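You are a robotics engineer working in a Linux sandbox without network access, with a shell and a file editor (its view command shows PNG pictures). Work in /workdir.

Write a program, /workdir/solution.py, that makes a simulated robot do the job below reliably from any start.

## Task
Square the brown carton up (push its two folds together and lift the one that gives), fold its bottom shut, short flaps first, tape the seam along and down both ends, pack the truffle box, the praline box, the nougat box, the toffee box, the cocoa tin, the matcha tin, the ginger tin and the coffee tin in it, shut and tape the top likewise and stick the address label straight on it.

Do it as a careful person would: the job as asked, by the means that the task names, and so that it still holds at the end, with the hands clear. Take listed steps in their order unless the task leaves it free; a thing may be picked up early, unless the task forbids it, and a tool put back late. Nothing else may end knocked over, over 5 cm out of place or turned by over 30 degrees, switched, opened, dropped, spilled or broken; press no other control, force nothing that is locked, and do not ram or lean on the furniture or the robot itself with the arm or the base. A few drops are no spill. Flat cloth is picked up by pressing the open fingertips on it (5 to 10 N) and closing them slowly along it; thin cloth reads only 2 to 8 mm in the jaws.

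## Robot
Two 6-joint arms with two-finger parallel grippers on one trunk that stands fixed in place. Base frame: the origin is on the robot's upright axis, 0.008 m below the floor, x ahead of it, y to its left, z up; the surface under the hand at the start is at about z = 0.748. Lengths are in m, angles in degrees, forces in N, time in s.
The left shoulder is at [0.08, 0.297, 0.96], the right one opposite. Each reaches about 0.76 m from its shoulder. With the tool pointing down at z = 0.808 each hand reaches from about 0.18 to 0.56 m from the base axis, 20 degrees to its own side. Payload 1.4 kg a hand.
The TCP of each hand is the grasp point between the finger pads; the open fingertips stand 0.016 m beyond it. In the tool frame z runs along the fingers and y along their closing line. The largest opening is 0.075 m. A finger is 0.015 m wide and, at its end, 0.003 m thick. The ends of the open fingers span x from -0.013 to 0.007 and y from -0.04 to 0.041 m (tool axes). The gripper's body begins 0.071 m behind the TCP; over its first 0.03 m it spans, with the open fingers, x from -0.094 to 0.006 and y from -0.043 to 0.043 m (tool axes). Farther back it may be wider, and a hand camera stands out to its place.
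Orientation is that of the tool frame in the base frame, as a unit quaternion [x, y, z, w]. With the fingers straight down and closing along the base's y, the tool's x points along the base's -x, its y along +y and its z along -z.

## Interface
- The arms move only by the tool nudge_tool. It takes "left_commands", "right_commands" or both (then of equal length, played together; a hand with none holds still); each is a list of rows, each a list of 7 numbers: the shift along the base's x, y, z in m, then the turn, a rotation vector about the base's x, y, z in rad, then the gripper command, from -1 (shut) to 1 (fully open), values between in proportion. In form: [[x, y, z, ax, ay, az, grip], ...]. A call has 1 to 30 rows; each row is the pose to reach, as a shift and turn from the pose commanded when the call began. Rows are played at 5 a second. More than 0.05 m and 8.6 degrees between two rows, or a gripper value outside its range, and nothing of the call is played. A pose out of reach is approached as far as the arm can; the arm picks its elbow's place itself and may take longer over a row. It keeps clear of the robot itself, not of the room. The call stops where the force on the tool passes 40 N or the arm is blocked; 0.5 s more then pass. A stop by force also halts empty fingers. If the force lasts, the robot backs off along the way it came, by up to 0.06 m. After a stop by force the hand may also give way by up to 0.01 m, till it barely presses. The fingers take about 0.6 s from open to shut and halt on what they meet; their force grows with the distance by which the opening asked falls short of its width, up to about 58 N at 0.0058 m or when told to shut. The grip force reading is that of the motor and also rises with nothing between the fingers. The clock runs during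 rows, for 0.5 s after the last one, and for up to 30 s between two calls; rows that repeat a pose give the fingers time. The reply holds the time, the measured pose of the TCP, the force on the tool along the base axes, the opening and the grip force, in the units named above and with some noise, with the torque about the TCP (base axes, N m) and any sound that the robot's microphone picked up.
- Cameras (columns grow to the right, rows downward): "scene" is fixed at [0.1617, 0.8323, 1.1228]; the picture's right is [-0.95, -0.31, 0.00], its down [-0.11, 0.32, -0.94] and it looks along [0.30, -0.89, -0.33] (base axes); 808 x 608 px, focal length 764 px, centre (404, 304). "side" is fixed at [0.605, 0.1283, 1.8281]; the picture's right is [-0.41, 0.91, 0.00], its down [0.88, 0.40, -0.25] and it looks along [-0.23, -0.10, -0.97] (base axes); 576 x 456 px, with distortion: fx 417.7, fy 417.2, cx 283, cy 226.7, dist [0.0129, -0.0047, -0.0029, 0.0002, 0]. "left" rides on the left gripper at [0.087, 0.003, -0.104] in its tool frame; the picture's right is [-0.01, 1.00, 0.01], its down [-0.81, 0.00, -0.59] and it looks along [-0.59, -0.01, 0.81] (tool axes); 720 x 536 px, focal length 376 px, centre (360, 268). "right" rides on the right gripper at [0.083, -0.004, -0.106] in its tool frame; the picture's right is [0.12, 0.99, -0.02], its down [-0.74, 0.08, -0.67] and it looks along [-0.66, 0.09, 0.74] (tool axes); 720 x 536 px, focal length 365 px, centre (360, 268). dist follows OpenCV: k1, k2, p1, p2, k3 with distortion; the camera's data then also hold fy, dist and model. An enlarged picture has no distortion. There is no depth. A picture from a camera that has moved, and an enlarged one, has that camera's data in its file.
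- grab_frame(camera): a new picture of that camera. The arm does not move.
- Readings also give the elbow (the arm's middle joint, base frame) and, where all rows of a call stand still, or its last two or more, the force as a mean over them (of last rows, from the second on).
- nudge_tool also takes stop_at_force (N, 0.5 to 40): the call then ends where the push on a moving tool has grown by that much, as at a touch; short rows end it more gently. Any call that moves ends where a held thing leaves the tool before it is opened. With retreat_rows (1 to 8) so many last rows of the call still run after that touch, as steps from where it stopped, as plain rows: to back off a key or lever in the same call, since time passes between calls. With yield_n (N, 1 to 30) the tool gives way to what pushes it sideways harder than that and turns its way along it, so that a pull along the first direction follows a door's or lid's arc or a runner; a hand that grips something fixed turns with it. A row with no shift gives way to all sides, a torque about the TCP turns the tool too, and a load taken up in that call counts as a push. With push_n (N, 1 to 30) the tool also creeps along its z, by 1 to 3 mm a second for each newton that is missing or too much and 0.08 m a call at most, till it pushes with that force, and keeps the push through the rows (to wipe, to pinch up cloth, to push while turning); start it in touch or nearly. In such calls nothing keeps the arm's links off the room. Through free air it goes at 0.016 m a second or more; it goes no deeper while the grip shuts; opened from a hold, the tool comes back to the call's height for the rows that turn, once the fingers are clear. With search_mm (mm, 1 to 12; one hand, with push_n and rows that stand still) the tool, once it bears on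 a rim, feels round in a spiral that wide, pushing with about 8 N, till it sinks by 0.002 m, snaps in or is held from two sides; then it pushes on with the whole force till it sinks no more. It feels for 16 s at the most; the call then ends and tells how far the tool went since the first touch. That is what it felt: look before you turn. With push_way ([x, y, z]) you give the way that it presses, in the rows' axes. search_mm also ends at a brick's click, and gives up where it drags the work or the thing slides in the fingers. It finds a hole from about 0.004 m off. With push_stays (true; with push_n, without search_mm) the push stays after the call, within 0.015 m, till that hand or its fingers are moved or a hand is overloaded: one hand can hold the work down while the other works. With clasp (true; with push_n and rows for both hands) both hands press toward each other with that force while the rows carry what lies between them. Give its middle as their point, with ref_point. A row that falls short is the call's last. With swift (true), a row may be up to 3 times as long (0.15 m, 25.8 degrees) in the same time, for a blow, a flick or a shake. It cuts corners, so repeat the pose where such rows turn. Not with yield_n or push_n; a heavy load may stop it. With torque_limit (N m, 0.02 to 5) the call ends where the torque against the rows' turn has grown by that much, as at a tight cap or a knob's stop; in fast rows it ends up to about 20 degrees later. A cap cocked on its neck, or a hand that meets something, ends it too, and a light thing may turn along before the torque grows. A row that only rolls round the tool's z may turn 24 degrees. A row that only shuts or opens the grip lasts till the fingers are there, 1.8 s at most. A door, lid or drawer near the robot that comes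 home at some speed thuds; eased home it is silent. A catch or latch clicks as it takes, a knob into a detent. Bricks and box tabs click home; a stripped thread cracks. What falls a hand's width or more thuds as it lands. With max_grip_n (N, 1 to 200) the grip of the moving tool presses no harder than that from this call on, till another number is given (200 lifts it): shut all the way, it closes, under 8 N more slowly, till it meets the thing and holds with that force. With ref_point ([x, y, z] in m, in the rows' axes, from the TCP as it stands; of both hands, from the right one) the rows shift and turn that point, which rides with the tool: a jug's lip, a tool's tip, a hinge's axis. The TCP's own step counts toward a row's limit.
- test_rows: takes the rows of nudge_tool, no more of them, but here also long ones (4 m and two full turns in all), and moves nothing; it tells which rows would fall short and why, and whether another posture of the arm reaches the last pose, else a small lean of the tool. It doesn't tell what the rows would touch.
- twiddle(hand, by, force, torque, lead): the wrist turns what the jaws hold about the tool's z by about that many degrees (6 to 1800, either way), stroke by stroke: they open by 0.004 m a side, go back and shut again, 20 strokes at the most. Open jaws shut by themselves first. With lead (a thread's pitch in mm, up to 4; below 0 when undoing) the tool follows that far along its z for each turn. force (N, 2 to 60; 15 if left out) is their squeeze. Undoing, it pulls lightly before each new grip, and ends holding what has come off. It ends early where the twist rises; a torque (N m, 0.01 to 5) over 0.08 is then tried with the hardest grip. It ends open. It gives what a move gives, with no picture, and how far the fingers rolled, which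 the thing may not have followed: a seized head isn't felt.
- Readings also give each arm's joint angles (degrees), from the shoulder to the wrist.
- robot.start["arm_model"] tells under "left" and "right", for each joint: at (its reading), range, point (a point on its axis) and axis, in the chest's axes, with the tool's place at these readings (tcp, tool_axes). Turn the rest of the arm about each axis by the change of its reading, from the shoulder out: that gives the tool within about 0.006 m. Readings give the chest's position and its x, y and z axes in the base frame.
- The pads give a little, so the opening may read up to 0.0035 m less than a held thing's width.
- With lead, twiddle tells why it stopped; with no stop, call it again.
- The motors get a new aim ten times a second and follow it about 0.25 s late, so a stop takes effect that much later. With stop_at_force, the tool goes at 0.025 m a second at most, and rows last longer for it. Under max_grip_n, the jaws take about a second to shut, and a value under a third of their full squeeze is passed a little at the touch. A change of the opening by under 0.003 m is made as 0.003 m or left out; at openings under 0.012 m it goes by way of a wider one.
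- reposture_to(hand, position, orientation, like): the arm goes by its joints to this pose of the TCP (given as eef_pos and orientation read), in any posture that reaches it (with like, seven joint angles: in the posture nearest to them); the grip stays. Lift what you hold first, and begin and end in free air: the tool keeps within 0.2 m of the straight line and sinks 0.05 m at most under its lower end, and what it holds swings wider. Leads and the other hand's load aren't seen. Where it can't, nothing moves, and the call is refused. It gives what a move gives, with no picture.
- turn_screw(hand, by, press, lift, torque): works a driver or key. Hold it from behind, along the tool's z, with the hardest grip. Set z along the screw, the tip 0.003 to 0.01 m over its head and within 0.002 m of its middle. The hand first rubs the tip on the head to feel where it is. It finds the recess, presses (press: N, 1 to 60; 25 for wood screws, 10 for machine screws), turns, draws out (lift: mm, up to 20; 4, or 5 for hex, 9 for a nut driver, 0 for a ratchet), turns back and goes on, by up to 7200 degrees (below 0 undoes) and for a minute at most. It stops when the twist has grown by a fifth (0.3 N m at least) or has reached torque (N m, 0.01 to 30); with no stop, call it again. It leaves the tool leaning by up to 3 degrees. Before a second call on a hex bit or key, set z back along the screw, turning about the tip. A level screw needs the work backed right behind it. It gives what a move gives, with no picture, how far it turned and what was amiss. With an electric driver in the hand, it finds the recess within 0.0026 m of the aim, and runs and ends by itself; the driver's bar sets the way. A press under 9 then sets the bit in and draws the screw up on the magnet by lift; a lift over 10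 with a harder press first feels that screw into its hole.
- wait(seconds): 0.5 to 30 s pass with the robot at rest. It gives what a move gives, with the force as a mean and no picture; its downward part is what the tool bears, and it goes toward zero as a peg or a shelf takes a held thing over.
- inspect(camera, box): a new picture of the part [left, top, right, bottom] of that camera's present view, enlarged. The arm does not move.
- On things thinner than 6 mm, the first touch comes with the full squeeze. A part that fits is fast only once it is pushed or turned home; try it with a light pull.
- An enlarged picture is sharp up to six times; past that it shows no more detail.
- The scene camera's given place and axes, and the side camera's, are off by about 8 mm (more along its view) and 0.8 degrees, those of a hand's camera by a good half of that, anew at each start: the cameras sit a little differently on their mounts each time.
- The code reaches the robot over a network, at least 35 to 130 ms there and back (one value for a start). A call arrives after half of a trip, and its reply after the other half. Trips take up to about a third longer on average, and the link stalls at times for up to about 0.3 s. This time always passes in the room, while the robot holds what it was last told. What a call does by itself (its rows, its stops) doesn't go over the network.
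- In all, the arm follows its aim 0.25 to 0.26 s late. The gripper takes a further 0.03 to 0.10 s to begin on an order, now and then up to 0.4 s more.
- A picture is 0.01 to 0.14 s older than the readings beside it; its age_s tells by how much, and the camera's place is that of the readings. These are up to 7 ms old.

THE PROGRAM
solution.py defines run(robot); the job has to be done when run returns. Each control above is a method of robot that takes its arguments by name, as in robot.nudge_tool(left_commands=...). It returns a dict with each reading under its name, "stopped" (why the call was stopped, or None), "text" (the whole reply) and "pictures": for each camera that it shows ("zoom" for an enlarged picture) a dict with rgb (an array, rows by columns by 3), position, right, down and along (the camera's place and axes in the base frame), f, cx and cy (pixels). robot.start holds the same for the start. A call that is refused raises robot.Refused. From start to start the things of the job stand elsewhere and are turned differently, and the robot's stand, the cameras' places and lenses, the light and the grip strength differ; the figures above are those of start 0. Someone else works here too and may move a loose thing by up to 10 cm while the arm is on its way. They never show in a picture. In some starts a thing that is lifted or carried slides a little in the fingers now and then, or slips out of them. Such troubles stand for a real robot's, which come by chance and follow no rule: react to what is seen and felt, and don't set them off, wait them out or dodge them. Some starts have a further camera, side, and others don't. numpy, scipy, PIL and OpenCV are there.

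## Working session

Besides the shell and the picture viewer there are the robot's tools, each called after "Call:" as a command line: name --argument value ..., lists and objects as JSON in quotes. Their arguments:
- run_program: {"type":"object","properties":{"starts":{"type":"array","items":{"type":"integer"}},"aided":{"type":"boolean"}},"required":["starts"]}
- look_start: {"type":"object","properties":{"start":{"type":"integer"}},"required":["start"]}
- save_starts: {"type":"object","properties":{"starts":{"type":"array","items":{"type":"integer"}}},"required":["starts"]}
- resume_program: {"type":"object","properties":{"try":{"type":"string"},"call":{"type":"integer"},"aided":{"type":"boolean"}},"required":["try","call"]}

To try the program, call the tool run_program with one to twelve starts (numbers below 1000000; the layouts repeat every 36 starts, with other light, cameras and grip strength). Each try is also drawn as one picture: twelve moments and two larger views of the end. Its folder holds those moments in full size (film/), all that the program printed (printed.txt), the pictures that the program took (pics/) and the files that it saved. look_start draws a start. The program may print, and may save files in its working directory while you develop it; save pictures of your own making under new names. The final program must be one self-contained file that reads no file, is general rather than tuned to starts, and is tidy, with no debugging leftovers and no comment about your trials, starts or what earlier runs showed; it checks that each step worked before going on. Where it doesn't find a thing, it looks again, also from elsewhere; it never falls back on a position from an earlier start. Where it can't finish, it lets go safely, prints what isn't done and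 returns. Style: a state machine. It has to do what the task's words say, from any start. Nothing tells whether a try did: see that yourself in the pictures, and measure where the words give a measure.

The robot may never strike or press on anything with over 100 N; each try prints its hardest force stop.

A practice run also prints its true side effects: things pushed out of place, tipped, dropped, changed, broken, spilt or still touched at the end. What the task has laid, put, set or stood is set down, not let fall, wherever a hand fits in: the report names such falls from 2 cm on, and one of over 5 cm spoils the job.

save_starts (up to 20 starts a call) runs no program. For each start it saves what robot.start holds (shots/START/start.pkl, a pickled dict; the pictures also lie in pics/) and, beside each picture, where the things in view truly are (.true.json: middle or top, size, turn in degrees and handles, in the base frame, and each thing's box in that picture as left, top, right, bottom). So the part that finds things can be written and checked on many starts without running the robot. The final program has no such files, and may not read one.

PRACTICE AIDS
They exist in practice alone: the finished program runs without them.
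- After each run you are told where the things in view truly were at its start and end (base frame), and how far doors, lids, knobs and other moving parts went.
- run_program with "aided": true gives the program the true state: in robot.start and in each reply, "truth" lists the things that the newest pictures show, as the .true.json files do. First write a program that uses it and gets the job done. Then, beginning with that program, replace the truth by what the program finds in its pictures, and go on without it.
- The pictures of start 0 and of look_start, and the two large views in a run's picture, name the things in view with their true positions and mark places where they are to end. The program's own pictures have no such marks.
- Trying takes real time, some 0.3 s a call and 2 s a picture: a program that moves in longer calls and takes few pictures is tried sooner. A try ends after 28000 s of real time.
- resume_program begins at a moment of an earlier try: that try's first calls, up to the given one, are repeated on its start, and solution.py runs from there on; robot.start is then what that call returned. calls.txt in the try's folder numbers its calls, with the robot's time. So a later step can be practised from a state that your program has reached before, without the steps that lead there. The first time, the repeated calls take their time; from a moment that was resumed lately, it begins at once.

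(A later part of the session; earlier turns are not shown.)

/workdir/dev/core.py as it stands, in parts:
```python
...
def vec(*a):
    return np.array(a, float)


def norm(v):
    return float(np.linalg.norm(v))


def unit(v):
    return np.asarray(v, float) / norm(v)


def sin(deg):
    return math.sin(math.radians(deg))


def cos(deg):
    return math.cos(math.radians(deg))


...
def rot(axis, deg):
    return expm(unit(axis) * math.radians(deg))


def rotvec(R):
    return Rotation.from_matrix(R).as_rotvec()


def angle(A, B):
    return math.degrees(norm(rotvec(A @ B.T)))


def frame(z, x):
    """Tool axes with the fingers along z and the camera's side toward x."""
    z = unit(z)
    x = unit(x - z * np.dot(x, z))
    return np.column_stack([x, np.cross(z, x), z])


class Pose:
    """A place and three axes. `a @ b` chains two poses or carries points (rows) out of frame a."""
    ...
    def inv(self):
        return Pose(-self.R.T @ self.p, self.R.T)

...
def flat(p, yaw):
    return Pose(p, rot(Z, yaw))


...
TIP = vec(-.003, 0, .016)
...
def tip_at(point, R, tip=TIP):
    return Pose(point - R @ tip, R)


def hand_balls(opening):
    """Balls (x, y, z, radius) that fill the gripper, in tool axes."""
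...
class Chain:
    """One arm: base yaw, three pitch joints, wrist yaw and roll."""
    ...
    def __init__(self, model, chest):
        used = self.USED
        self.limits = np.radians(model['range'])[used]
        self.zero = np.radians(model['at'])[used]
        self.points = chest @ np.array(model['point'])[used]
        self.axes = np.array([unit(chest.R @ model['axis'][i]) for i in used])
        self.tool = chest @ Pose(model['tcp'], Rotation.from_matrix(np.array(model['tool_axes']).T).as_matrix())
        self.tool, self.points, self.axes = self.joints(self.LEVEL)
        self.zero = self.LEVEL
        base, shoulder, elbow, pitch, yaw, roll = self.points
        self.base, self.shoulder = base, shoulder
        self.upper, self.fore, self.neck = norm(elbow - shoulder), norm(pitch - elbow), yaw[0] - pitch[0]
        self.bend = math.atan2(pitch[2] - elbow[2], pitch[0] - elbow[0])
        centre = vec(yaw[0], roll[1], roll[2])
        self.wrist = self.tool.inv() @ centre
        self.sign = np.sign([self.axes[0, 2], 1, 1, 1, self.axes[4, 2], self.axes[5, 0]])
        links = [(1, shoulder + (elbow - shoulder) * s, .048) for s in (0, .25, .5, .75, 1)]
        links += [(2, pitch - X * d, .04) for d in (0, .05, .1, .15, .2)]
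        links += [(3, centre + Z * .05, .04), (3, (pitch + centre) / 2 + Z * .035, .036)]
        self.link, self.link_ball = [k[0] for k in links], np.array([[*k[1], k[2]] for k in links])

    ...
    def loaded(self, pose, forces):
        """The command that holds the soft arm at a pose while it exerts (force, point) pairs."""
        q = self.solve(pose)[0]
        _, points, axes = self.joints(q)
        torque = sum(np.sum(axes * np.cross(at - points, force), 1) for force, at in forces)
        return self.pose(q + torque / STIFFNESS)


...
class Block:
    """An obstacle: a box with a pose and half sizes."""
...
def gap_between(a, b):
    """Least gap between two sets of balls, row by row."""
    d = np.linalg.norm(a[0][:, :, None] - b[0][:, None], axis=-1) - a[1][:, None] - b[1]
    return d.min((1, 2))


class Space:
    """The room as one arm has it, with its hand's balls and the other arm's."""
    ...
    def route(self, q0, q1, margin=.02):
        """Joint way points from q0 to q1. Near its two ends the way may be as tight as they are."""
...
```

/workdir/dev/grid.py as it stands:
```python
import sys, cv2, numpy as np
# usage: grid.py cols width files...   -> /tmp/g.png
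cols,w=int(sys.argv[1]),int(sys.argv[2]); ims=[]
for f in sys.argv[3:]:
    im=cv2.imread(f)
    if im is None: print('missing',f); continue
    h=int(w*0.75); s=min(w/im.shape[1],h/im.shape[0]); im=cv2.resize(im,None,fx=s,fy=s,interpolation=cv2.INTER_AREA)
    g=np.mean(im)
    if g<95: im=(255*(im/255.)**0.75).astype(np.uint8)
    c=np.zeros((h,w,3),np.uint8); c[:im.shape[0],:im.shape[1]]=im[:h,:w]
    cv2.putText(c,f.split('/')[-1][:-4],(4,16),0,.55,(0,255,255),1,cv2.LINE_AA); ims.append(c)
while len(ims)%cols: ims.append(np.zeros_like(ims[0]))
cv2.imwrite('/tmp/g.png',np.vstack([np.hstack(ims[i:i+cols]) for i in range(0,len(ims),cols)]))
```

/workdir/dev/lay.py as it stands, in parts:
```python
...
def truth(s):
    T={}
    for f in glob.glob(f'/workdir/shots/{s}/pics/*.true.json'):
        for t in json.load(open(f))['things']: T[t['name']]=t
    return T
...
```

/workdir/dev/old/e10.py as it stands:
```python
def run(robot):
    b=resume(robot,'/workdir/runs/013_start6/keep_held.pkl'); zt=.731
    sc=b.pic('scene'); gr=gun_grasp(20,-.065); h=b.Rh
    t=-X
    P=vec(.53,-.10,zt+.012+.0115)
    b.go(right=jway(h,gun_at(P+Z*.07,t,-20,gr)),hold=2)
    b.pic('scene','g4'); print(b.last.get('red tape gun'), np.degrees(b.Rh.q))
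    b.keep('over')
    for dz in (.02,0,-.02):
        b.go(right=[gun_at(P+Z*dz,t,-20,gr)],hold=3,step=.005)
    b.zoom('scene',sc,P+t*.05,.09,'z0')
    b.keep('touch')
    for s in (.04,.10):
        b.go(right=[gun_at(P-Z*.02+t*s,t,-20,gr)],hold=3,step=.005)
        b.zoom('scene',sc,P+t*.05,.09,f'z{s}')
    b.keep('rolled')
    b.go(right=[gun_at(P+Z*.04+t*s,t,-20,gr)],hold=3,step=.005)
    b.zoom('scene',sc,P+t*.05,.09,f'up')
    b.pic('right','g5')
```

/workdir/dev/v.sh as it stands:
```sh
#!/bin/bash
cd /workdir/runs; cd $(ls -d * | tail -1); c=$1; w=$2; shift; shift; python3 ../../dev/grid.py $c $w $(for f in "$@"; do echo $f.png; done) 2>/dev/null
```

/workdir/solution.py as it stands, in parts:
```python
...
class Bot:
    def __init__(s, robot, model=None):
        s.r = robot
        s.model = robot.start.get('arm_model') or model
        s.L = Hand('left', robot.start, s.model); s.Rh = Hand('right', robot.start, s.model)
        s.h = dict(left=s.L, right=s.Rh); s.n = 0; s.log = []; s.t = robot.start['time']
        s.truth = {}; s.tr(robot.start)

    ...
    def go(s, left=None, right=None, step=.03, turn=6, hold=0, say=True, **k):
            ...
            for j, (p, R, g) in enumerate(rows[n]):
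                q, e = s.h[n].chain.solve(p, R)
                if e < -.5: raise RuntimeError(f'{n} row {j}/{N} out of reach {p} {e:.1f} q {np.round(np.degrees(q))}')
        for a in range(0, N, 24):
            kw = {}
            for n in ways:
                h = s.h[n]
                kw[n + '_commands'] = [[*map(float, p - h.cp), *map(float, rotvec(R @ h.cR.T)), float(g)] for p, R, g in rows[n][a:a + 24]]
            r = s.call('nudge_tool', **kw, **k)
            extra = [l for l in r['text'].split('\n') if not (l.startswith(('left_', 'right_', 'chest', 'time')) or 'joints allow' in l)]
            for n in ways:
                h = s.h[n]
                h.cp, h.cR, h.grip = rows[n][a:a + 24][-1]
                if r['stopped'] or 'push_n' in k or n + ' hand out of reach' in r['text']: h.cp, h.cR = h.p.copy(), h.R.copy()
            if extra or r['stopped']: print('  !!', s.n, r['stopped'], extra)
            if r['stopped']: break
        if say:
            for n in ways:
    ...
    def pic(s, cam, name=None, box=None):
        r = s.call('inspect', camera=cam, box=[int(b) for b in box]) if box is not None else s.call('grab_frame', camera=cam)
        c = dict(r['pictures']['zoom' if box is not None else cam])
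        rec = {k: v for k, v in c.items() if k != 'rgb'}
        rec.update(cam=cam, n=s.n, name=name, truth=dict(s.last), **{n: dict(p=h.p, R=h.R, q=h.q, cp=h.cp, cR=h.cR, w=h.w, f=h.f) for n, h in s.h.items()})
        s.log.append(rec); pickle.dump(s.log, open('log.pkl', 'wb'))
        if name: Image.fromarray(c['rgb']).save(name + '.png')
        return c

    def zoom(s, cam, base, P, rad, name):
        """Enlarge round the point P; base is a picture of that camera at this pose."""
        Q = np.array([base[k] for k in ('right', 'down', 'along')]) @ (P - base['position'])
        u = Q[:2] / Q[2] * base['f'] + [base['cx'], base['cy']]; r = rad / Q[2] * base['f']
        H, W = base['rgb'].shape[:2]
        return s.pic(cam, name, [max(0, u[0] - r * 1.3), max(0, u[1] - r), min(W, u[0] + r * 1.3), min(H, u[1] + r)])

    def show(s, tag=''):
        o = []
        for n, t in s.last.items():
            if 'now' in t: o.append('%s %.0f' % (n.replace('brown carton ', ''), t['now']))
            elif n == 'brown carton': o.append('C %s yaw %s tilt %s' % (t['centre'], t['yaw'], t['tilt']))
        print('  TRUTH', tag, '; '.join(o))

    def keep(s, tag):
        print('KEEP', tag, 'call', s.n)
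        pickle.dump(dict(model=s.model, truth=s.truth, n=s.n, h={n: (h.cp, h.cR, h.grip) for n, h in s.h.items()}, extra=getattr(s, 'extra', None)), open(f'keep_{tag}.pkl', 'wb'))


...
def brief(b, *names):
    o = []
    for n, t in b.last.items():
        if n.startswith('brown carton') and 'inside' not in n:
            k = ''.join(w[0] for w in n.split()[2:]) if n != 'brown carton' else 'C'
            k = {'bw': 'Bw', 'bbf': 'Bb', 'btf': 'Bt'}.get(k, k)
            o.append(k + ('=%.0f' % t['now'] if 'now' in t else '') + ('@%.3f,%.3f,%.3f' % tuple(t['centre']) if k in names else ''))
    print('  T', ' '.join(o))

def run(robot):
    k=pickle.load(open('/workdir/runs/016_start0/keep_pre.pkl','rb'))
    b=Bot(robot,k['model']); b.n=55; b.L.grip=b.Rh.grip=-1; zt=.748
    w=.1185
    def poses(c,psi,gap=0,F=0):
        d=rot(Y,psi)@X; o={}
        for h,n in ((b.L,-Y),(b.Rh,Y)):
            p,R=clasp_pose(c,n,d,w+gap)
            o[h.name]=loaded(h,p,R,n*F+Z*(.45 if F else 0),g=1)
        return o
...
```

View /tmp/g.png

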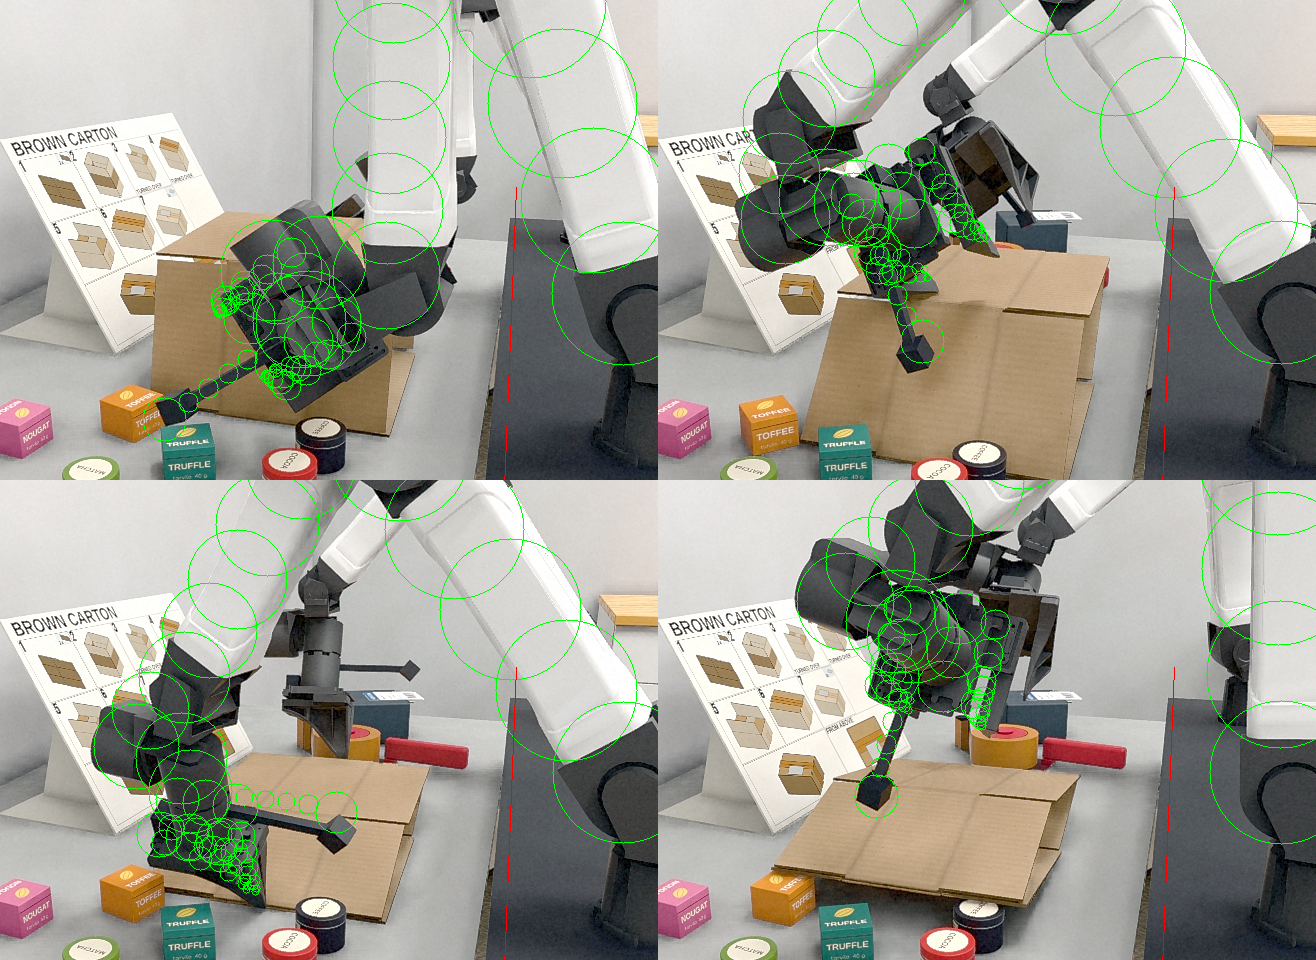

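```bash
cd /workdir/dev; sed -i 's/links += \[(3, centre + Z \* .05, .04)/links += [(3, centre + Z * .055, .04)/' core.py; cat > rig.py <<'E'


# ---------------------------------------------------------------- moving the arms

class Trouble(Exception):
    """A step did not work."""


class Aim:
    """A way point: tool pose, the force to exert at a tool point there, and the jaws' opening (None: as before)."""

    def __init__(self, pose, force=(0, 0, 0), opening=None, at=TIP):
        self.pose, self.force, self.opening, self.at = pose, np.array(force, float), opening, at

    def toward(self, other, s):
        pose = self.pose.toward(other.pose, s)
        start, end = self.pose @ other.at, other.pose @ other.at
        return Aim(tip_at(start + (end - start) * s, pose.R, other.at), self.force + (other.force - self.force) * s,
                   other.opening, other.at)


class Arm:
    FULL = .075

    def __init__(self, name, model, reading):
        self.name = name
        self.chain = Chain(model, Pose(reading['chest position']))
        self.tilt = Pose()
        self.load, self.weight = np.zeros((0, 4)), (0, TIP)
        self.bias = np.zeros(3)
        self.read(reading)
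        self.opening = self.width
        self.restart()

    def read(self, reading):
        key = self.name + '_'
        self.read_pose = Pose(reading[key + 'eef_pos'], Rotation.from_quat(reading[key + 'orientation']).as_matrix())
        self.q = np.radians(reading[key + 'joint angles'])[Chain.USED]
        self.force = np.array(reading.get(key + 'mean force', reading[key + 'ft_force']))
        self.width = reading[key + 'gripper_width']

    def restart(self):
        """After a stop the arm is told to stay where it is."""
        self.command, self.aim, self.bias = self.read_pose, Aim(self.pose), np.zeros(3)

    @property
    def pose(self):
        return self.read_pose @ self.tilt

    def solve(self, pose):
        return self.chain.solve(pose @ self.tilt.inv())

    def reach(self, pose):
        return self.solve(pose)[1]

    def hand(self, opening=None):
        balls = np.vstack([hand_balls(self.width if opening is None else opening), self.load])
        return np.column_stack([self.tilt @ balls[:, :3], balls[:, 3]])

    def balls(self, q=None):
        return self.chain.balls(self.q if q is None else q, self.hand())

    def row(self, aim):
        forces = [(aim.force, aim.pose @ aim.at), (Z * self.weight[0], aim.pose @ self.weight[1])]
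        return self.chain.loaded((aim.pose + self.bias) @ self.tilt.inv(), forces)


class Rig:
    """Both arms and the cameras."""

    def __init__(self, robot, model):
        self.robot = robot
        self.left, self.right = self.arms = [Arm(name, model[name], robot.start) for name in ('left', 'right')]

    def other(self, arm):
        return self.right if arm is self.left else self.left

    def call(self, name, **arguments):
        try:
            reply = getattr(self.robot, name)(**arguments)
        except self.robot.Refused as refusal:
            raise Trouble(f'{name} was refused: {refusal}')
        if 'left_eef_pos' in reply:
            for arm in self.arms:
                arm.read(reply)
        return reply

    def play(self, rows, **options):
        """Play rows of aims, equally many for each arm. Returns why it stopped early, or None."""
        lists = {}
        for arm, aims in rows.items():
            lists[arm], opening = [], arm.opening
            for aim in aims:
                if arm.reach(aim.pose) < -1:
                    raise Trouble(f'the {arm.name} hand does not reach {np.round(aim.pose.p, 3)}')
                opening = opening if aim.opening is None else aim.opening
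                lists[arm].append((arm.row(aim), opening, aim))
        steps = [{arm: (arm.command, arm.opening, arm.aim) for arm in lists}]
        for row in zip(*lists.values()):
            last, row = steps[-1], dict(zip(lists, row))
            n = max(int(max(norm(row[a][0].p - last[a][0].p) / .048, angle(row[a][0].R, last[a][0].R) / 8.3)) for a in row)
            steps += [{a: (last[a][0].toward(row[a][0], (i + 1) / (n + 1)), *row[a][1:]) for a in row} for i in range(n + 1)]
        for i in range(1, len(steps), 30):
            part = steps[i:i + 30]
            commands = {arm.name + '_commands': [
                [*map(float, step[arm][0].p - arm.command.p), *map(float, rotvec(step[arm][0].R @ arm.command.R.T)),
                 float(np.clip(2 * step[arm][1] / Arm.FULL - 1, -1, 1))] for step in part] for arm in lists}
            reply = self.call('nudge_tool', **commands, **options)
            stopped = reply['stopped'] or ('out of reach' if 'out of reach' in reply['text'] else None)
            for arm in lists:
                arm.command, arm.opening, arm.aim = part[-1][arm]
                if stopped:
                    arm.restart()
            if stopped:
                return stopped
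        return None

    def go(self, ways, speed=.1, spin=30, hold=0, **options):
        """Move along straight lines through way points (poses or aims), the arms in step."""
        ways = {arm: [w if isinstance(w, Aim) else Aim(w) for w in (way if isinstance(way, list) else [way])]
                for arm, way in ways.items()}
        rows, last = {arm: [] for arm in ways}, {arm: arm.aim for arm in ways}
        for i in range(max(map(len, ways.values()))):
            aims = {arm: way[min(i, len(way) - 1)] for arm, way in ways.items()}
            seconds = max(max(norm(a.pose @ a.at - last[arm].pose @ a.at) / speed, angle(a.pose.R, last[arm].pose.R) / spin,
                              norm(a.force - last[arm].force) / 15) for arm, a in aims.items())
            n = max(1, math.ceil(seconds * 5 - .2))
            for arm, aim in aims.items():
                rows[arm] += [last[arm].toward(aim, (j + 1) / n) for j in range(n)]
            last = aims
        return self.play({arm: row + row[-1:] * hold for arm, row in rows.items()}, **options)

    def jaws(self, arm, opening, hold=2, **options):
        aim = arm.aim
        return self.play({arm: [Aim(aim.pose, aim.force, opening, aim.at)] * (1 + hold)}, **options)

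    def settle(self, *arms, tolerance=.0015, tries=3):
        """Make up for the joints' friction until the tools are where they are aimed."""
        for _ in range(tries):
            off = {arm: arm.aim.pose @ arm.aim.at - arm.pose @ arm.aim.at for arm in arms}
            late = [arm for arm in arms if norm(off[arm]) > tolerance]
            if not late:
                return
            for arm in late:
                arm.bias = np.clip(arm.bias + off[arm], -.015, .015)
            self.play({arm: [arm.aim] * 2 for arm in late})

    def space(self, arm, blocks, opening=None, other=True):
        opening = max(arm.width, opening or 0)
        return Space(arm.chain, arm.hand(opening), blocks, self.other(arm).balls() if other else None)

    def travel(self, goals, blocks, opening=None, margin=.02, pace=1.):
        """Bring the hands to poses by a free way: together where that is clear, else one after the other."""
        ends = {}
        for arm, pose in goals.items():
            ends[arm], reach = arm.solve(pose)
            if reach < 0:
                raise Trouble(f'the {arm.name} hand does not reach {np.round(pose.p, 3)}')
        rows = None
        if len(goals) == 2:
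            ways = {arm: self.space(arm, blocks, opening, False).route(arm.q, q, margin) for arm, q in ends.items()}
            if all(ways.values()):
                rows = {arm: joint_rows(arm.chain, way, pace) for arm, way in ways.items()}
                n = max(map(len, rows.values()))
                rows = {arm: np.array(r + r[-1:] * (n - len(r))) for arm, r in rows.items()}
                gaps = gap_between(*(arm.balls(r) for arm, r in rows.items()))
                if gaps.min() < min(.04, gaps[0] - .002, gaps[-1] - .002):
                    rows = None
        if rows:
            return self.follow(rows, opening)
        waiting = list(goals)
        while waiting:
            for arm in waiting:
                space = self.space(arm, blocks, opening)
                way = space.route(arm.q, ends[arm], margin) if len(waiting) == 1 or space.gaps(ends[arm])[0] > -.01 else None
                if way:
                    break
            else:
                raise Trouble(f'no free way for the {arm.name} hand')
            self.follow({arm: joint_rows(arm.chain, way, pace)}, opening)
            waiting.remove(arm)

    def follow(self, rows, opening):
        for arm in rows:
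            arm.bias = np.zeros(3)
        stopped = self.play({arm: [Aim(arm.chain.pose(q) @ arm.tilt, opening=opening) for q in r] for arm, r in rows.items()})
        if stopped:
            raise Trouble(f'an arm was stopped on its way: {stopped}')


def joint_rows(chain, way, pace):
    """Rows along joint way points, with a short rest at each sharp corner."""
    rows = []
    for i, (a, b) in enumerate(zip(way, way[1:])):
        if i and np.dot(unit(b - a + 1e-9), unit(a - way[i - 1] + 1e-9)) < .7:
            rows.append(a)
        poses = [chain.pose(q) for q in np.linspace(a, b, 5)]
        length = sum(max(norm(u.p - v.p) / .04, angle(u.R, v.R) / 8) for u, v in zip(poses, poses[1:]))
        rows += list(np.linspace(a, b, int(max(length, np.abs(b - a).max() / .15) / pace) + 2)[1:])
    return rows
E
cat > xlib.py <<'E'

import pickle, os, time
from PIL import Image
np.set_printoptions(precision=4, suppress=True, linewidth=170)
MODEL = pickle.load(open('/workdir/shots/0/start.pkl', 'rb'))['arm_model']
DOWN = frame(-Z, -X)


class Dev(Rig):
    def __init__(s, robot, keep=None, n=0):
        s.n = n; s.truth = {}; s.log = []; s.extra = {}
        super().__init__(robot, robot.start.get('arm_model') or MODEL)
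        if keep:
            k = pickle.load(open('/workdir/runs/' + keep + '.pkl', 'rb'))
            s.n, s.truth, s.extra = k['n'], k['truth'], k['extra']
            for a, d in zip(s.arms, k['arms']):
                a.command, a.tilt = Pose(*d['command']), Pose(*d['tilt'])
                a.aim = Aim(Pose(*d['pose']), d['force'], None, d['at'])
                a.opening, a.load, a.weight, a.bias = d['rest']
        s.tr(robot.start)

    def tr(s, r):
        s.last = {t['name']: t for t in r.get('truth') or []}
        s.truth.update(s.last)

    def call(s, name, **k):
        s.n += 1
        r = super().call(name, **k); s.tr(r); s.reply = r
        if name == 'nudge_tool':
            extra = [l for l in r['text'].split('\n') if not (l.startswith(('left_', 'right_', 'chest', 'time')) or 'joints allow' in l)]
            if extra or r['stopped']: print('  !!', s.n, r['stopped'], extra)
        return r

    def say(s, *arms):
        for a in arms or s.arms:
            print(f'#{s.n} {a.name[0]} tip', a.pose @ a.aim.at, 'e', np.round((a.pose @ a.aim.at - a.aim.pose @ a.aim.at) * 1e3).astype(int), 'F', np.round(a.force, 1), 'w%.1f' % (a.width * 1e3))

    def pic(s, cam, name=None, box=None):
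        r = s.call('inspect', camera=cam, box=[int(b) for b in box]) if box is not None else s.call('grab_frame', camera=cam)
        c = dict(r['pictures']['zoom' if box is not None else cam])
        rec = {k: v for k, v in c.items() if k != 'rgb'}
        rec.update(cam=cam, n=s.n, name=name, truth=dict(s.last), arms=[dict(p=a.read_pose.p, R=a.read_pose.R, q=a.q, w=a.width, f=a.force) for a in s.arms])
        s.log.append(rec); pickle.dump(s.log, open('log.pkl', 'wb'))
        if name: Image.fromarray(c['rgb']).save(name + '.png')
        return c

    def zoom(s, cam, base, P, rad, name):
        Q = np.array([base[k] for k in ('right', 'down', 'along')]) @ (P - base['position'])
        u = Q[:2] / Q[2] * base['f'] + [base['cx'], base['cy']]; r = rad / Q[2] * base['f']
        H, W = base['rgb'].shape[:2]
        return s.pic(cam, name, [max(0, u[0] - r * 1.3), max(0, u[1] - r), min(W, u[0] + r * 1.3), min(H, u[1] + r)])

    def keep(s, tag):
        print('KEEP', tag, 'call', s.n)
        t = lambda P: (P.p, P.R)
        pickle.dump(dict(truth=s.truth, n=s.n, extra=s.extra, arms=[dict(command=t(a.command), tilt=t(a.tilt), pose=t(a.aim.pose), force=a.aim.force, at=a.aim.at, rest=(a.opening, a.load, a.weight, a.bias)) for a in s.arms]), open(f'{tag}.pkl', 'wb'))

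    def brief(s, *names, tag=''):
        o = []
        for n, t in s.last.items():
            if n.startswith('brown carton') and 'inside' not in n:
                k = ''.join(w[0] for w in n.replace('back', 'Back').split()[2:]) if n != 'brown carton' else 'C'
                o.append(k + ('=%.0f' % t['now'] if 'now' in t else '') + ('@%.3f,%.3f,%.3f' % tuple(t['centre']) if k in names else ''))
        print('  T', tag, ' '.join(sorted(o)))

    def c(s, n):
        return np.array(s.truth[n if n in s.truth else 'brown carton ' + n]['centre'])

    def things(s, zt, card=.72):
        B = [Block(Pose((.6, 0, zt - .05)), (.45, .8, .05)), Block(Pose((card + .12, -.1, zt + .12)), (.12, .3, .14))]
        for n, t in s.truth.items():
            if n.endswith(('tin', 'box')): B.append(Block(flat(t['centre'], t['yaw']), (.023, .023, .019)))
            if n == 'red tape gun' and t['tilt'] < 10: B.append(Block(flat(t['centre'], t['yaw']), (.155, .065, .03)))
            if n == 'address label': B.append(Block(flat(np.array(t['centre']) - Z * .04, t['yaw']), (.07, .1, .04)))
        return B


def clasp_pose(c, n, d, w, g=30):
    return tip_at(c - n * w, frame(cos(g) * n + sin(g) * d, d), vec(-.013, 0, .016))
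E
cat > mk.sh <<'E'
#!/bin/bash
cd /workdir/dev; cat core.py rig.py xlib.py "$@" > ../solution.py; python3 -m py_compile ../solution.py && rm -rf ../__pycache__
E
cat > t3.py <<'E'
exec(open('core.py').read()+open('rig.py').read()+open('xlib.py').read())
ch={h:Chain(MODEL[h],Pose((0,0,.96))) for h in ('left','right')}
E
cat > e1.py <<'E'

def run(robot):
    b=Dev(robot,n=55); L,R=b.arms; zt=.748; w=.1185
    from json import load
    for t in load(open('/workdir/shots/0/pics/000_side.true.json'))['things']: b.truth.setdefault(t['name'],t)
    b.truth['red tape gun']=dict(centre=[.36,-.37,.777],yaw=-8,tilt=0)
    b.go({L:L.pose+vec(0,.06,.10),R:R.pose+vec(0,-.06,.02)},hold=2)
    b.pic('scene'); b.brief('C','lw','rw')
    # over-bend: left tip is the stop on the left wall, right tip pushes the right wall
    x=.389; A=b.c('brown carton')[1]+.115
    def wall(A,a,s,side):
        d=vec(0,-cos(a),sin(a)); n=vec(0,sin(a),cos(a))*side
        return vec(x,A-(.23 if side<0 else 0),zt+.0035)+d*s+n*.0035
    RL=rot(X,-60)@DOWN; RR=rot(X,30)@DOWN
    def tube(a):
        c=(wall(A,a,.08,1)+wall(A,a,.08,-1))/2
        return Block(Pose(c),(.13,.125+abs(.08*cos(a)),.085))
    b.travel({L:tip_at(wall(A,76,.06,1)+Y*.03,RL),R:tip_at(wall(A,76,.12,-1)-Y*.04,RR)},b.things(zt)+[tube(76)])
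    b.pic('scene','a'); b.say()
    stop=wall(A,90,.06,1)
    def at(a):
        A2=stop[1]+.0566/sin(a)*cos(a)-.0035/sin(a)
        return {L:tip_at(stop,RL),R:tip_at(wall(A2,a,.125,-1),RR)}
    b.go(at(76),speed=.04)
    for top in (125,140):
        ws=[at(a) for a in range(80,top+1,5)]
        b.go({h:[w[h] for w in ws] for h in b.arms},speed=.05,hold=3); b.pic('scene',f'o{top}'); b.brief('C',tag=top); b.say()
        ws=[at(a) for a in range(top,55,-5)]
        b.go({h:[w[h] for w in ws] for h in b.arms},speed=.05,hold=3); b.pic('scene',f'r{top}'); b.brief('C',tag='rel')
    b.keep('bent')
E
./mk.sh e1.py
```

```text
(no output)
```

Call:
resume_program --try "016_start0" --call 55 --aided true

```text
start 0: the program ran to its end; ended at 96 s after 13 calls; force stops 0; side effects: order carton right is still touched; picture: runs/020_start0/film.png
truly, at the start (base frame, m): brown carton middle [0.387, 0.045, 0.749], turned -89.0 degrees; truffle box middle [0.423, 0.257, 0.766], turned -152.0 degrees; brown carton inside top [0.343, 0.044, 0.831], turned -89.0 degrees; praline box middle [0.328, 0.382, 0.766], turned 79.0 degrees; nougat box middle [0.602, 0.26, 0.766], turned 83.0 degrees; toffee box middle [0.51, 0.197, 0.766], turned -107.0 degrees; cocoa tin middle [0.322, 0.272, 0.766], turned 84.0 degrees; matcha tin middle [0.476, 0.336, 0.766], turned -6.0 degrees; ginger tin middle [0.392, 0.38, 0.766], turned 173.0 degrees; coffee tin middle [0.311, 0.206, 0.766], turned 79.0 degrees; address label middle [0.366, -0.559, 0.823], turned -68.0 degrees; brown carton back bottom flap middle [0.3, -0.117, 0.759], turned to 0.0 degrees (shut 90.0, open 0.0); brown carton front bottom flap middle [0.296, 0.043, 0.749], turned to 0.0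 degrees (shut 90.0, open 0.0); brown carton left bottom flap middle [0.299, 0.078, 0.756], turned to 0.0 degrees (shut 90.0, open 0.0); brown carton back wall middle [0.391, -0.115, 0.759], turned to 178.0 degrees (shut 90.0, open 0.0); brown carton left wall middle [0.387, 0.08, 0.756], turned to 2.0 degrees (shut 90.0, open 0.0)
truly, at the end (base frame, m): brown carton middle [0.385, -0.01, 0.749], turned -91.0 degrees; truffle box middle [0.423, 0.257, 0.766], turned -152.0 degrees; brown carton inside top [0.341, -0.009, 0.831], turned -91.0 degrees; praline box middle [0.328, 0.382, 0.766], turned 79.0 degrees; nougat box middle [0.602, 0.26, 0.766], turned 83.0 degrees; toffee box middle [0.51, 0.197, 0.766], turned -107.0 degrees; cocoa tin middle [0.322, 0.272, 0.766], turned 84.0 degrees; matcha tin middle [0.476, 0.336, 0.766], turned -6.0 degrees; ginger tin middle [0.392, 0.38, 0.766], turned 173.0 degrees; coffee tin middle [0.311, 0.206, 0.766], turned 79.0 degrees; address label middle [0.366, -0.559, 0.823], turned -68.0 degrees; brown carton right wall middle [0.383, -0.129, 0.831], turned to 88.3 degrees (shut 90.0, open 0.0); brown carton left wall middle [0.387, 0.105, 0.831], turned to 88.3 degrees (shut 90.0, open 0.0); brown carton left bottom flap middle [0.3, 0.106, 0.831], turned to -0.0 degrees (shut 90.0, open 0.0); brown carton right top flap middle [0.471, -0.131, 0.831], turned to -0.0 degrees (shut 90.0, open 0.0); brown carton right bottom flap middle [0.296, -0.128, 0.831], turned to -0.0 degrees (shut 90.0, open 0.0)
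truly, parts that move: brown carton back bottom flap turns from 90 (shut) to 0 (open) degrees: 0 at the start, 0 to 0 on the way, 0 at the end; brown carton front bottom flap turns from 90 (shut) to 0 (open) degrees: 0 at the start, 0 to 0 on the way, 0 at the end; brown carton left bottom flap turns from 90 (shut) to 0 (open) degrees: 0 at the start, 0 to 0 on the way, -0 at the end; brown carton back wall turns from 90 (shut) to 0 (open) degrees: 178 at the start, 104.5 to 178 on the way, 104.5 at the end; brown carton left wall turns from 90 (shut) to 0 (open) degrees: 2 at the start, 2 to 127.9 on the way, 88.3 at the end; brown carton right wall turns from 90 (shut) to 0 (open) degrees: 95.7 at the start, 75.4 to 127.9 on the way, 88.3 at the end; brown carton right bottom flap turns from 90 (shut) to 0 (open) degrees: -0 at the start, -0 to -0 on the way, -0 at the end; brown carton left top flap turns from 90 (shut) to 0 (open) degrees: 1.1 at the start, 1.1 to 1.1 on the way, 1.1 at the end
  T  Bbf=0 Bw=104 C@0.389,0.013,0.749 lw=76@0.389,0.110,0.829 rbf=-0 rtf=-0 rw=76@0.390,-0.123,0.828
#59 l tip [0.3881 0.1459 0.815 ] e [-1 -1  4] F [ 3.3  1.7 -1.8] w0.0
#59 r tip [ 0.3896 -0.1704  0.8674] e [1 4 0] F [2.2 0.2 0.3] w0.0
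  T 125 C@0.391,-0.013,0.751 lbf=-0 ltf=1 lw=116 rbf=-0 rtf=-0 rw=116
#62 l tip [0.3873 0.1309 0.8085] e [-2 -1 -3] F [ 1.4  2.2 -1.3] w0.0
#62 r tip [ 0.3905 -0.0781  0.8593] e [ 2 -5  3] F [-0.5 -2.6  2.1] w0.0
  T rel C@0.389,-0.011,0.749 lbf=-0 ltf=1 lw=88 rbf=-0 rtf=-0 rw=88
  T 140 C@0.390,-0.022,0.755 lbf=-0 ltf=1 lw=128 rbf=-0 rtf=-0 rw=128
#66 l tip [0.3874 0.1311 0.8084] e [-2  0 -3] F [ 0.7  1.7 -0.8] w0.0
#66 r tip [ 0.3919 -0.0728  0.8456] e [ 3  5 11] F [ 1.  -0.5  3.7] w0.0
  T rel C@0.385,-0.010,0.749 lbf=-0 ltf=1 lw=88 rbf=-0 rtf=-0 rw=88
KEEP bent call 68
```

```bash
cd /workdir/dev; ./v.sh 3 400 a o125 r125 o140 r140
```

```text
(no output)
```

View /tmp/g.png

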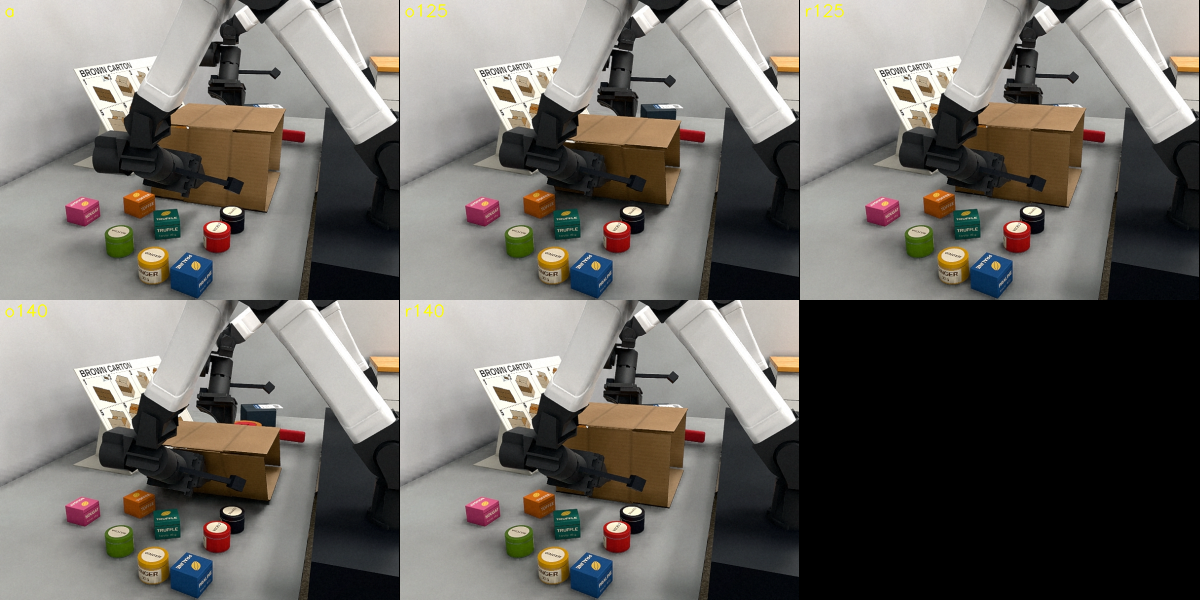

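```bash
cd /workdir/dev; cat > e2.py <<'E'

def run(robot):
    b=Dev(robot,'020_start0/bent'); L,R=b.arms; zt=.748; w=.1185; K=vec(-.013,0,.016)
    b.go({L:L.pose+vec(0,.04,.03),R:R.pose+vec(0,-.08,.02)},hold=4)
    b.pic('scene'); b.brief('C','lw','rw')
    c=(b.c('left wall')+b.c('right wall'))/2; a=b.truth['brown carton left wall']['now']
    def aims(c,th,gap=0,F=0):
        d=rot(Y,40+th)@X; off=rot(Y,th)@vec(-.015,0,0)
        return {h:Aim(clasp_pose(c+off,n,d,w+gap,35),n*F+Z*(.45 if F else 0),0,K) for h,n in ((L,-Y),(R,Y))}
    def go(ws,**k): b.go({h:[w[h] for w in ws] for h in b.arms},**k)
    b.travel({h:k.pose for h,k in aims(c,0,.04).items()},b.things(zt)+[Block(Pose(c),(.13,.14,.085))])
    go([aims(c,0,.01)],speed=.05); b.settle(L,R); b.say()
    go([aims(c,0,0),aims(c,0,0,8)],speed=.03,hold=2); b.say()
    b.pic('scene','b'); b.brief('C','lw','rw')
    def at(th): return vec(c[0]-.03*th/90,c[1]+(0-c[1])*th/90,zt+.02+.13*sin(th)+.083*cos(th))
    for ths in ((0,),(15,30,45),(60,75,90)):
        go([aims(at(t),t,0,8) for t in ths],hold=1,speed=.07,spin=20); b.say()
        b.pic('scene',f'c{ths[-1]}'); b.brief('lw','rw','lbf','ltf')
    b.keep('up')
    e=at(90)-Z*.022
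    go([aims(e,90,0,8)],hold=2,speed=.03)
    b.pic('scene','d'); b.brief('C','lw','rw')
    go([aims(e,90,0,0),aims(e,90,.04)],hold=2,speed=.04)
    b.pic('scene','e'); b.brief('C','lw','rw','lbf','ltf')
    b.keep('stand')
E
./mk.sh e2.py
```

```text
(no output)
```

Call:
resume_program --try "020_start0" --call 68 --aided true

```text
start 0: the program crashed; ended at 121 s after 16 calls; force stops 0; side effects: order carton back is still touched; picture: runs/021_start0/film.png
truly, at the start (base frame, m): brown carton middle [0.387, 0.045, 0.749], turned -89.0 degrees; truffle box middle [0.423, 0.257, 0.766], turned -152.0 degrees; brown carton inside top [0.343, 0.044, 0.831], turned -89.0 degrees; praline box middle [0.328, 0.382, 0.766], turned 79.0 degrees; nougat box middle [0.602, 0.26, 0.766], turned 83.0 degrees; toffee box middle [0.51, 0.197, 0.766], turned -107.0 degrees; cocoa tin middle [0.322, 0.272, 0.766], turned 84.0 degrees; matcha tin middle [0.476, 0.336, 0.766], turned -6.0 degrees; ginger tin middle [0.392, 0.38, 0.766], turned 173.0 degrees; coffee tin middle [0.311, 0.206, 0.766], turned 79.0 degrees; address label middle [0.366, -0.559, 0.823], turned -68.0 degrees; brown carton back bottom flap middle [0.3, -0.117, 0.759], turned to 0.0 degrees (shut 90.0, open 0.0); brown carton front bottom flap middle [0.296, 0.043, 0.749], turned to 0.0 degrees (shut 90.0, open 0.0); brown carton left bottom flap middle [0.299, 0.078, 0.756], turned to 0.0 degrees (shut 90.0, open 0.0); brown carton back wall middle [0.391, -0.115, 0.759], turned to 178.0 degrees (shut 90.0, open 0.0); brown carton left wall middle [0.387, 0.08, 0.756], turned to 2.0 degrees (shut 90.0, open 0.0)
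truly, at the end (base frame, m): brown carton middle [0.385, 0.065, 0.749], turned -97.0 degrees; truffle box middle [0.423, 0.257, 0.766], turned -152.0 degrees; brown carton inside top [0.341, 0.071, 0.831], turned -97.0 degrees; praline box middle [0.328, 0.382, 0.766], turned 79.0 degrees; nougat box middle [0.602, 0.26, 0.766], turned 83.0 degrees; toffee box middle [0.51, 0.197, 0.766], turned -107.0 degrees; cocoa tin middle [0.322, 0.272, 0.766], turned 84.0 degrees; matcha tin middle [0.476, 0.336, 0.766], turned -6.0 degrees; ginger tin middle [0.392, 0.38, 0.766], turned 173.0 degrees; coffee tin middle [0.312, 0.215, 0.766], turned 76.0 degrees; address label middle [0.366, -0.559, 0.823], turned -68.0 degrees; brown carton right wall middle [0.365, -0.09, 0.82], turned to 60.3 degrees (shut 90.0, open 0.0); brown carton left wall middle [0.395, 0.141, 0.822], turned to 60.3 degrees (shut 90.0, open 0.0); brown carton left bottom flap middle [0.308, 0.152, 0.822], turned to 0.2 degrees (shut 90.0, open 0.0); brown carton back wall middle [0.375, -0.014, 0.892], turned to 119.7 degrees (shut 90.0, open 0.0); brown carton right bottom flap middle [0.278, -0.078, 0.82], turned to 1.3 degrees (shut 90.0, open 0.0)
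truly, parts that move: brown carton back bottom flap turns from 90 (shut) to 0 (open) degrees: 0 at the start, 0 to 0.1 on the way, 0.1 at the end; brown carton front bottom flap turns from 90 (shut) to 0 (open) degrees: 0 at the start, 0 to 0 on the way, 0 at the end; brown carton left bottom flap turns from 90 (shut) to 0 (open) degrees: 0 at the start, 0 to 0.2 on the way, 0.2 at the end; brown carton back wall turns from 90 (shut) to 0 (open) degrees: 178 at the start, 104.5 to 178 on the way, 119.7 at the end; brown carton left wall turns from 90 (shut) to 0 (open) degrees: 2 at the start, 2 to 127.9 on the way, 60.3 at the end; brown carton right wall turns from 90 (shut) to 0 (open) degrees: 95.7 at the start, 60.3 to 127.9 on the way, 60.3 at the end; brown carton right bottom flap turns from 90 (shut) to 0 (open) degrees: -0 at the start, -0 to 2.5 on the way, 1.3 at the end; brown carton left top flap turns from 90 (shut) to 0 (open) degrees: 1.1 at the start, 1.1 to 1.1 on the way, 1.1 at the end
  T  C@0.385,-0.010,0.749 lbf=-0 ltf=1 lw=77@0.387,0.089,0.830 rbf=-0 rtf=-0 rw=77@0.383,-0.144,0.829
#74 l tip [0.3709 0.1002 0.8287] e [ 1 -1 -1] F [ 0.3 -0.5  0.7] w0.0
#74 r tip [ 0.3698 -0.1551  0.8285] e [ 0  1 -1] F [0.2 0.9 1.5] w0.0
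#75 l tip [0.3707 0.0843 0.8376] e [ 1 -7  8] F [-0.2  7.1 -0.2] w0.0
#75 r tip [ 0.3638 -0.1381  0.8309] e [-6  8  1] F [ 0.2 -6.4 -0.9] w0.0
  T  C@0.385,-0.016,0.749 lbf=-0 ltf=1 lw=82@0.390,0.089,0.831 rbf=1 rtf=-0 rw=82@0.379,-0.144,0.830
#77 l tip [0.3706 0.0812 0.8632] e [  1 -10  12] F [-0.1  5.4  0.5] w0.0
#77 r tip [ 0.3608 -0.1352  0.8523] e [-9 11  1] F [ 0.1 -3.9 -1.7] w0.0
  T  C lbf=-0@0.304,0.097,0.830 ltf=1@0.478,0.085,0.830 lw=73@0.391,0.091,0.830 rbf=2 rtf=-0 rw=73@0.376,-0.141,0.852
#79 l tip [0.3543 0.0818 0.9439] e [ -5 -23  15] F [-0.4 -0.5 -0.3] w0.0
#79 r tip [ 0.3516 -0.1104  0.9432] e [-8 22 14] F [-1.7  0.6 -0.7] w0.0
  T  Bbf=0 Bw=111 C lbf=0@0.308,0.155,0.827 lw=69@0.395,0.144,0.827 rw=69@0.367,-0.087,0.825
#81 l tip [0.3579 0.097  0.9255] e [  3 -21  12] F [-1.6 -0.8 -0.2] w0.0
#81 r tip [ 0.3568 -0.0979  0.9239] e [ 2 21 11] F [-2.1 -0.8  0. ] w0.0
  T  Bbf=0 Bw=111 C lbf=0@0.308,0.155,0.827 lw=69@0.395,0.144,0.827 rw=69@0.367,-0.087,0.825
KEEP up call 82
  T  Bw=120 C@0.385,0.065,0.749 lbf=0 lw=60@0.395,0.141,0.822 rbf=1 rw=60@0.365,-0.090,0.820
Traceback (most recent call last):
  File "solution.py", line 587, in run
    go([aims(e,90,0,0),aims(e,90,.04)],hold=2,speed=.04)
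    ~~^^^^^^^^^^^^^^^^^^^^^^^^^^^^^^^^^^^^^^^^^^^^^^^^^^
  File "solution.py", line 574, in go
    def go(ws,**k): b.go({h:[w[h] for w in ws] for h in b.arms},**k)
                    ~~~~^^^^^^^^^^^^^^^^^^^^^^^^^^^^^^^^^^^^^^^^^^^^
  File "solution.py", line 416, in go
    return self.play({arm: row + row[-1:] * hold for arm, row in rows.items()}, **options)
           ~~~~~~~~~^^^^^^^^^^^^^^^^^^^^^^^^^^^^^^^^^^^^^^^^^^^^^^^^^^^^^^^^^^^^^^^^^^^^^^
  File "solution.py", line 380, in play
    raise Trouble(f'the {arm.name} hand does not reach {np.round(aim.pose.p, 3)}')
<run_path>.Trouble: the left hand does not reach [0.354 0.179 0.89 ]
```

```bash
cd /workdir/dev; ./v.sh 3 400 b c0 c45 c90 d e
```

```text
missing e.png
```

View /tmp/g.png

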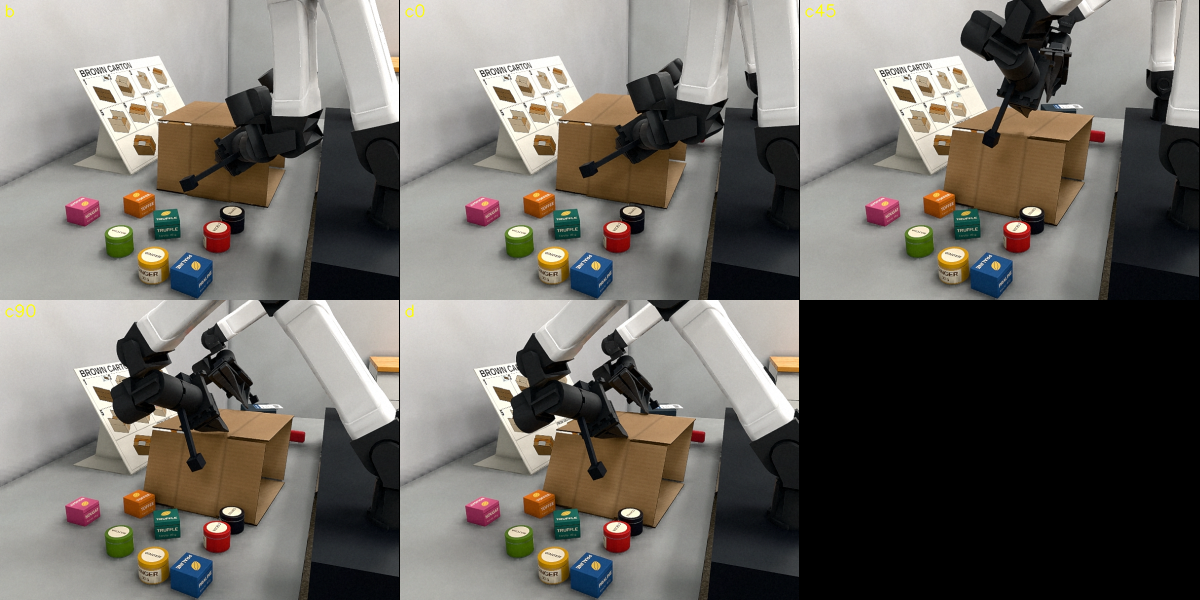

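```bash
cd /workdir/dev
./q <<'E'
from t3 import *
zt=.74
def m(h,x,y,hz,psi,g,roll):
    d=rot(Y,psi)@X; s=1 if h=='right' else -1
    z=cos(g)*d+sin(g)*s*Y; xx=(cos(g)*s*Y-sin(g)*d)*roll
    P=Pose(vec(x,y,zt+hz)-d*.055,frame(z,xx)); q,mm=ch[h].solve(P)
    sp=Space(ch[h],hand_balls(.02),[Block(Pose((.6,0,zt-.05)),(.45,.8,.05))])
    return min(mm,sp.gaps(q)[0]*1e3+10)
print('psi -20..130')
for roll in (1,-1):
 for g in (0,30,50,70):
  for y in (-.12,0):
    s=''
    for x,hz in ((.27,.09),(.36,.09),(.45,.09),(.36,.16),(.40,.245),(.47,.245),(.54,.18)):
        s+=' | '+''.join('#' if (k:=m('right',x,y,hz,psi,g,roll))>8 else '+' if k>0 else '.' for psi in range(-20,131,10))
    print('%2d %2d %5.2f'%(roll,g,y),s)
E
```

```text
psi -20..130
 1  0 -0.12  | .............++. | ..........++++.. | ....##+++++#+... | ....+.....+++... | ..+##++++++..... | ..+####++++..... | ...#######+.....
 1  0  0.00  | ................ | ................ | ...++........... | ................ | ..##............ | ..##+........... | ..+##++.........
 1 30 -0.12  | ........++###### | ......+########. | .....#########.. | .....+########.. | ...+########.... | ..+########+.... | ...########+....
 1 30  0.00  | ................ | .....+........++ | ....+#+++..+++.. | ....#+........+. | ..+##++......... | ..####++++++.... | ..+####++++.....
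 1 50 -0.12  | ........+####### | ......########## | ....+#########+. | ....++#########. | ..+##########... | ..##########+... | ..+#########....
 1 50  0.00  | ................ | .....+++........ | ....+##+++....++ | ....##++........ | ..+###++........ | ..#####++++..... | ..######+++++...
 1 70 -0.12  | .......++####### | .....+########## | ....###########+ | ....############ | ..############+. | .+###########+.. | .+###########...
 1 70  0.00  | ................ | ......+......... | ....+#++........ | ....+#+......... | .+####+......... | +#####++........ | +######++.......
-1  0 -0.12  | .......#######+. | .....########+.. | ...+########.... | ...#########+... | ..+#######+..... | ..########...... | ..+#######......
-1  0  0.00  | .......######+.. | .....#######+... | ...########..... | ...########..... | ..#######+...... | ..#######....... | ..#######.......
-1 30 -0.12  | .......+######## | .....++#######+. | .....########... | .....########+.. | ..++#######+.... | ..+########..... | ...########.....
-1 30  0.00  | .......######### | .....#########+. | ....#########... | ...##########+.. | ..##########.... | ..#########..... | ..+#######......
-1 50 -0.12  | ........+####### | ......+########+ | .....#########.. | .....+########+. | ...+########+... | ..+#########.... | ...########+....
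-1 50  0.00  | .......######### | .....########### | ....+#########.. | ....###########+ | ..+##########+.. | ..##########.... | ..+########.....
-1 70 -0.12  | .........+###### | ......+######### | .....##########. | .....+#########+ | ..++#########+.. | ..+#########+... | ...#########....
-1 70  0.00  | .......+######## | ......+######### | .....########### | ....+########### | ..+############# | ..############+. | ..+##########...
```

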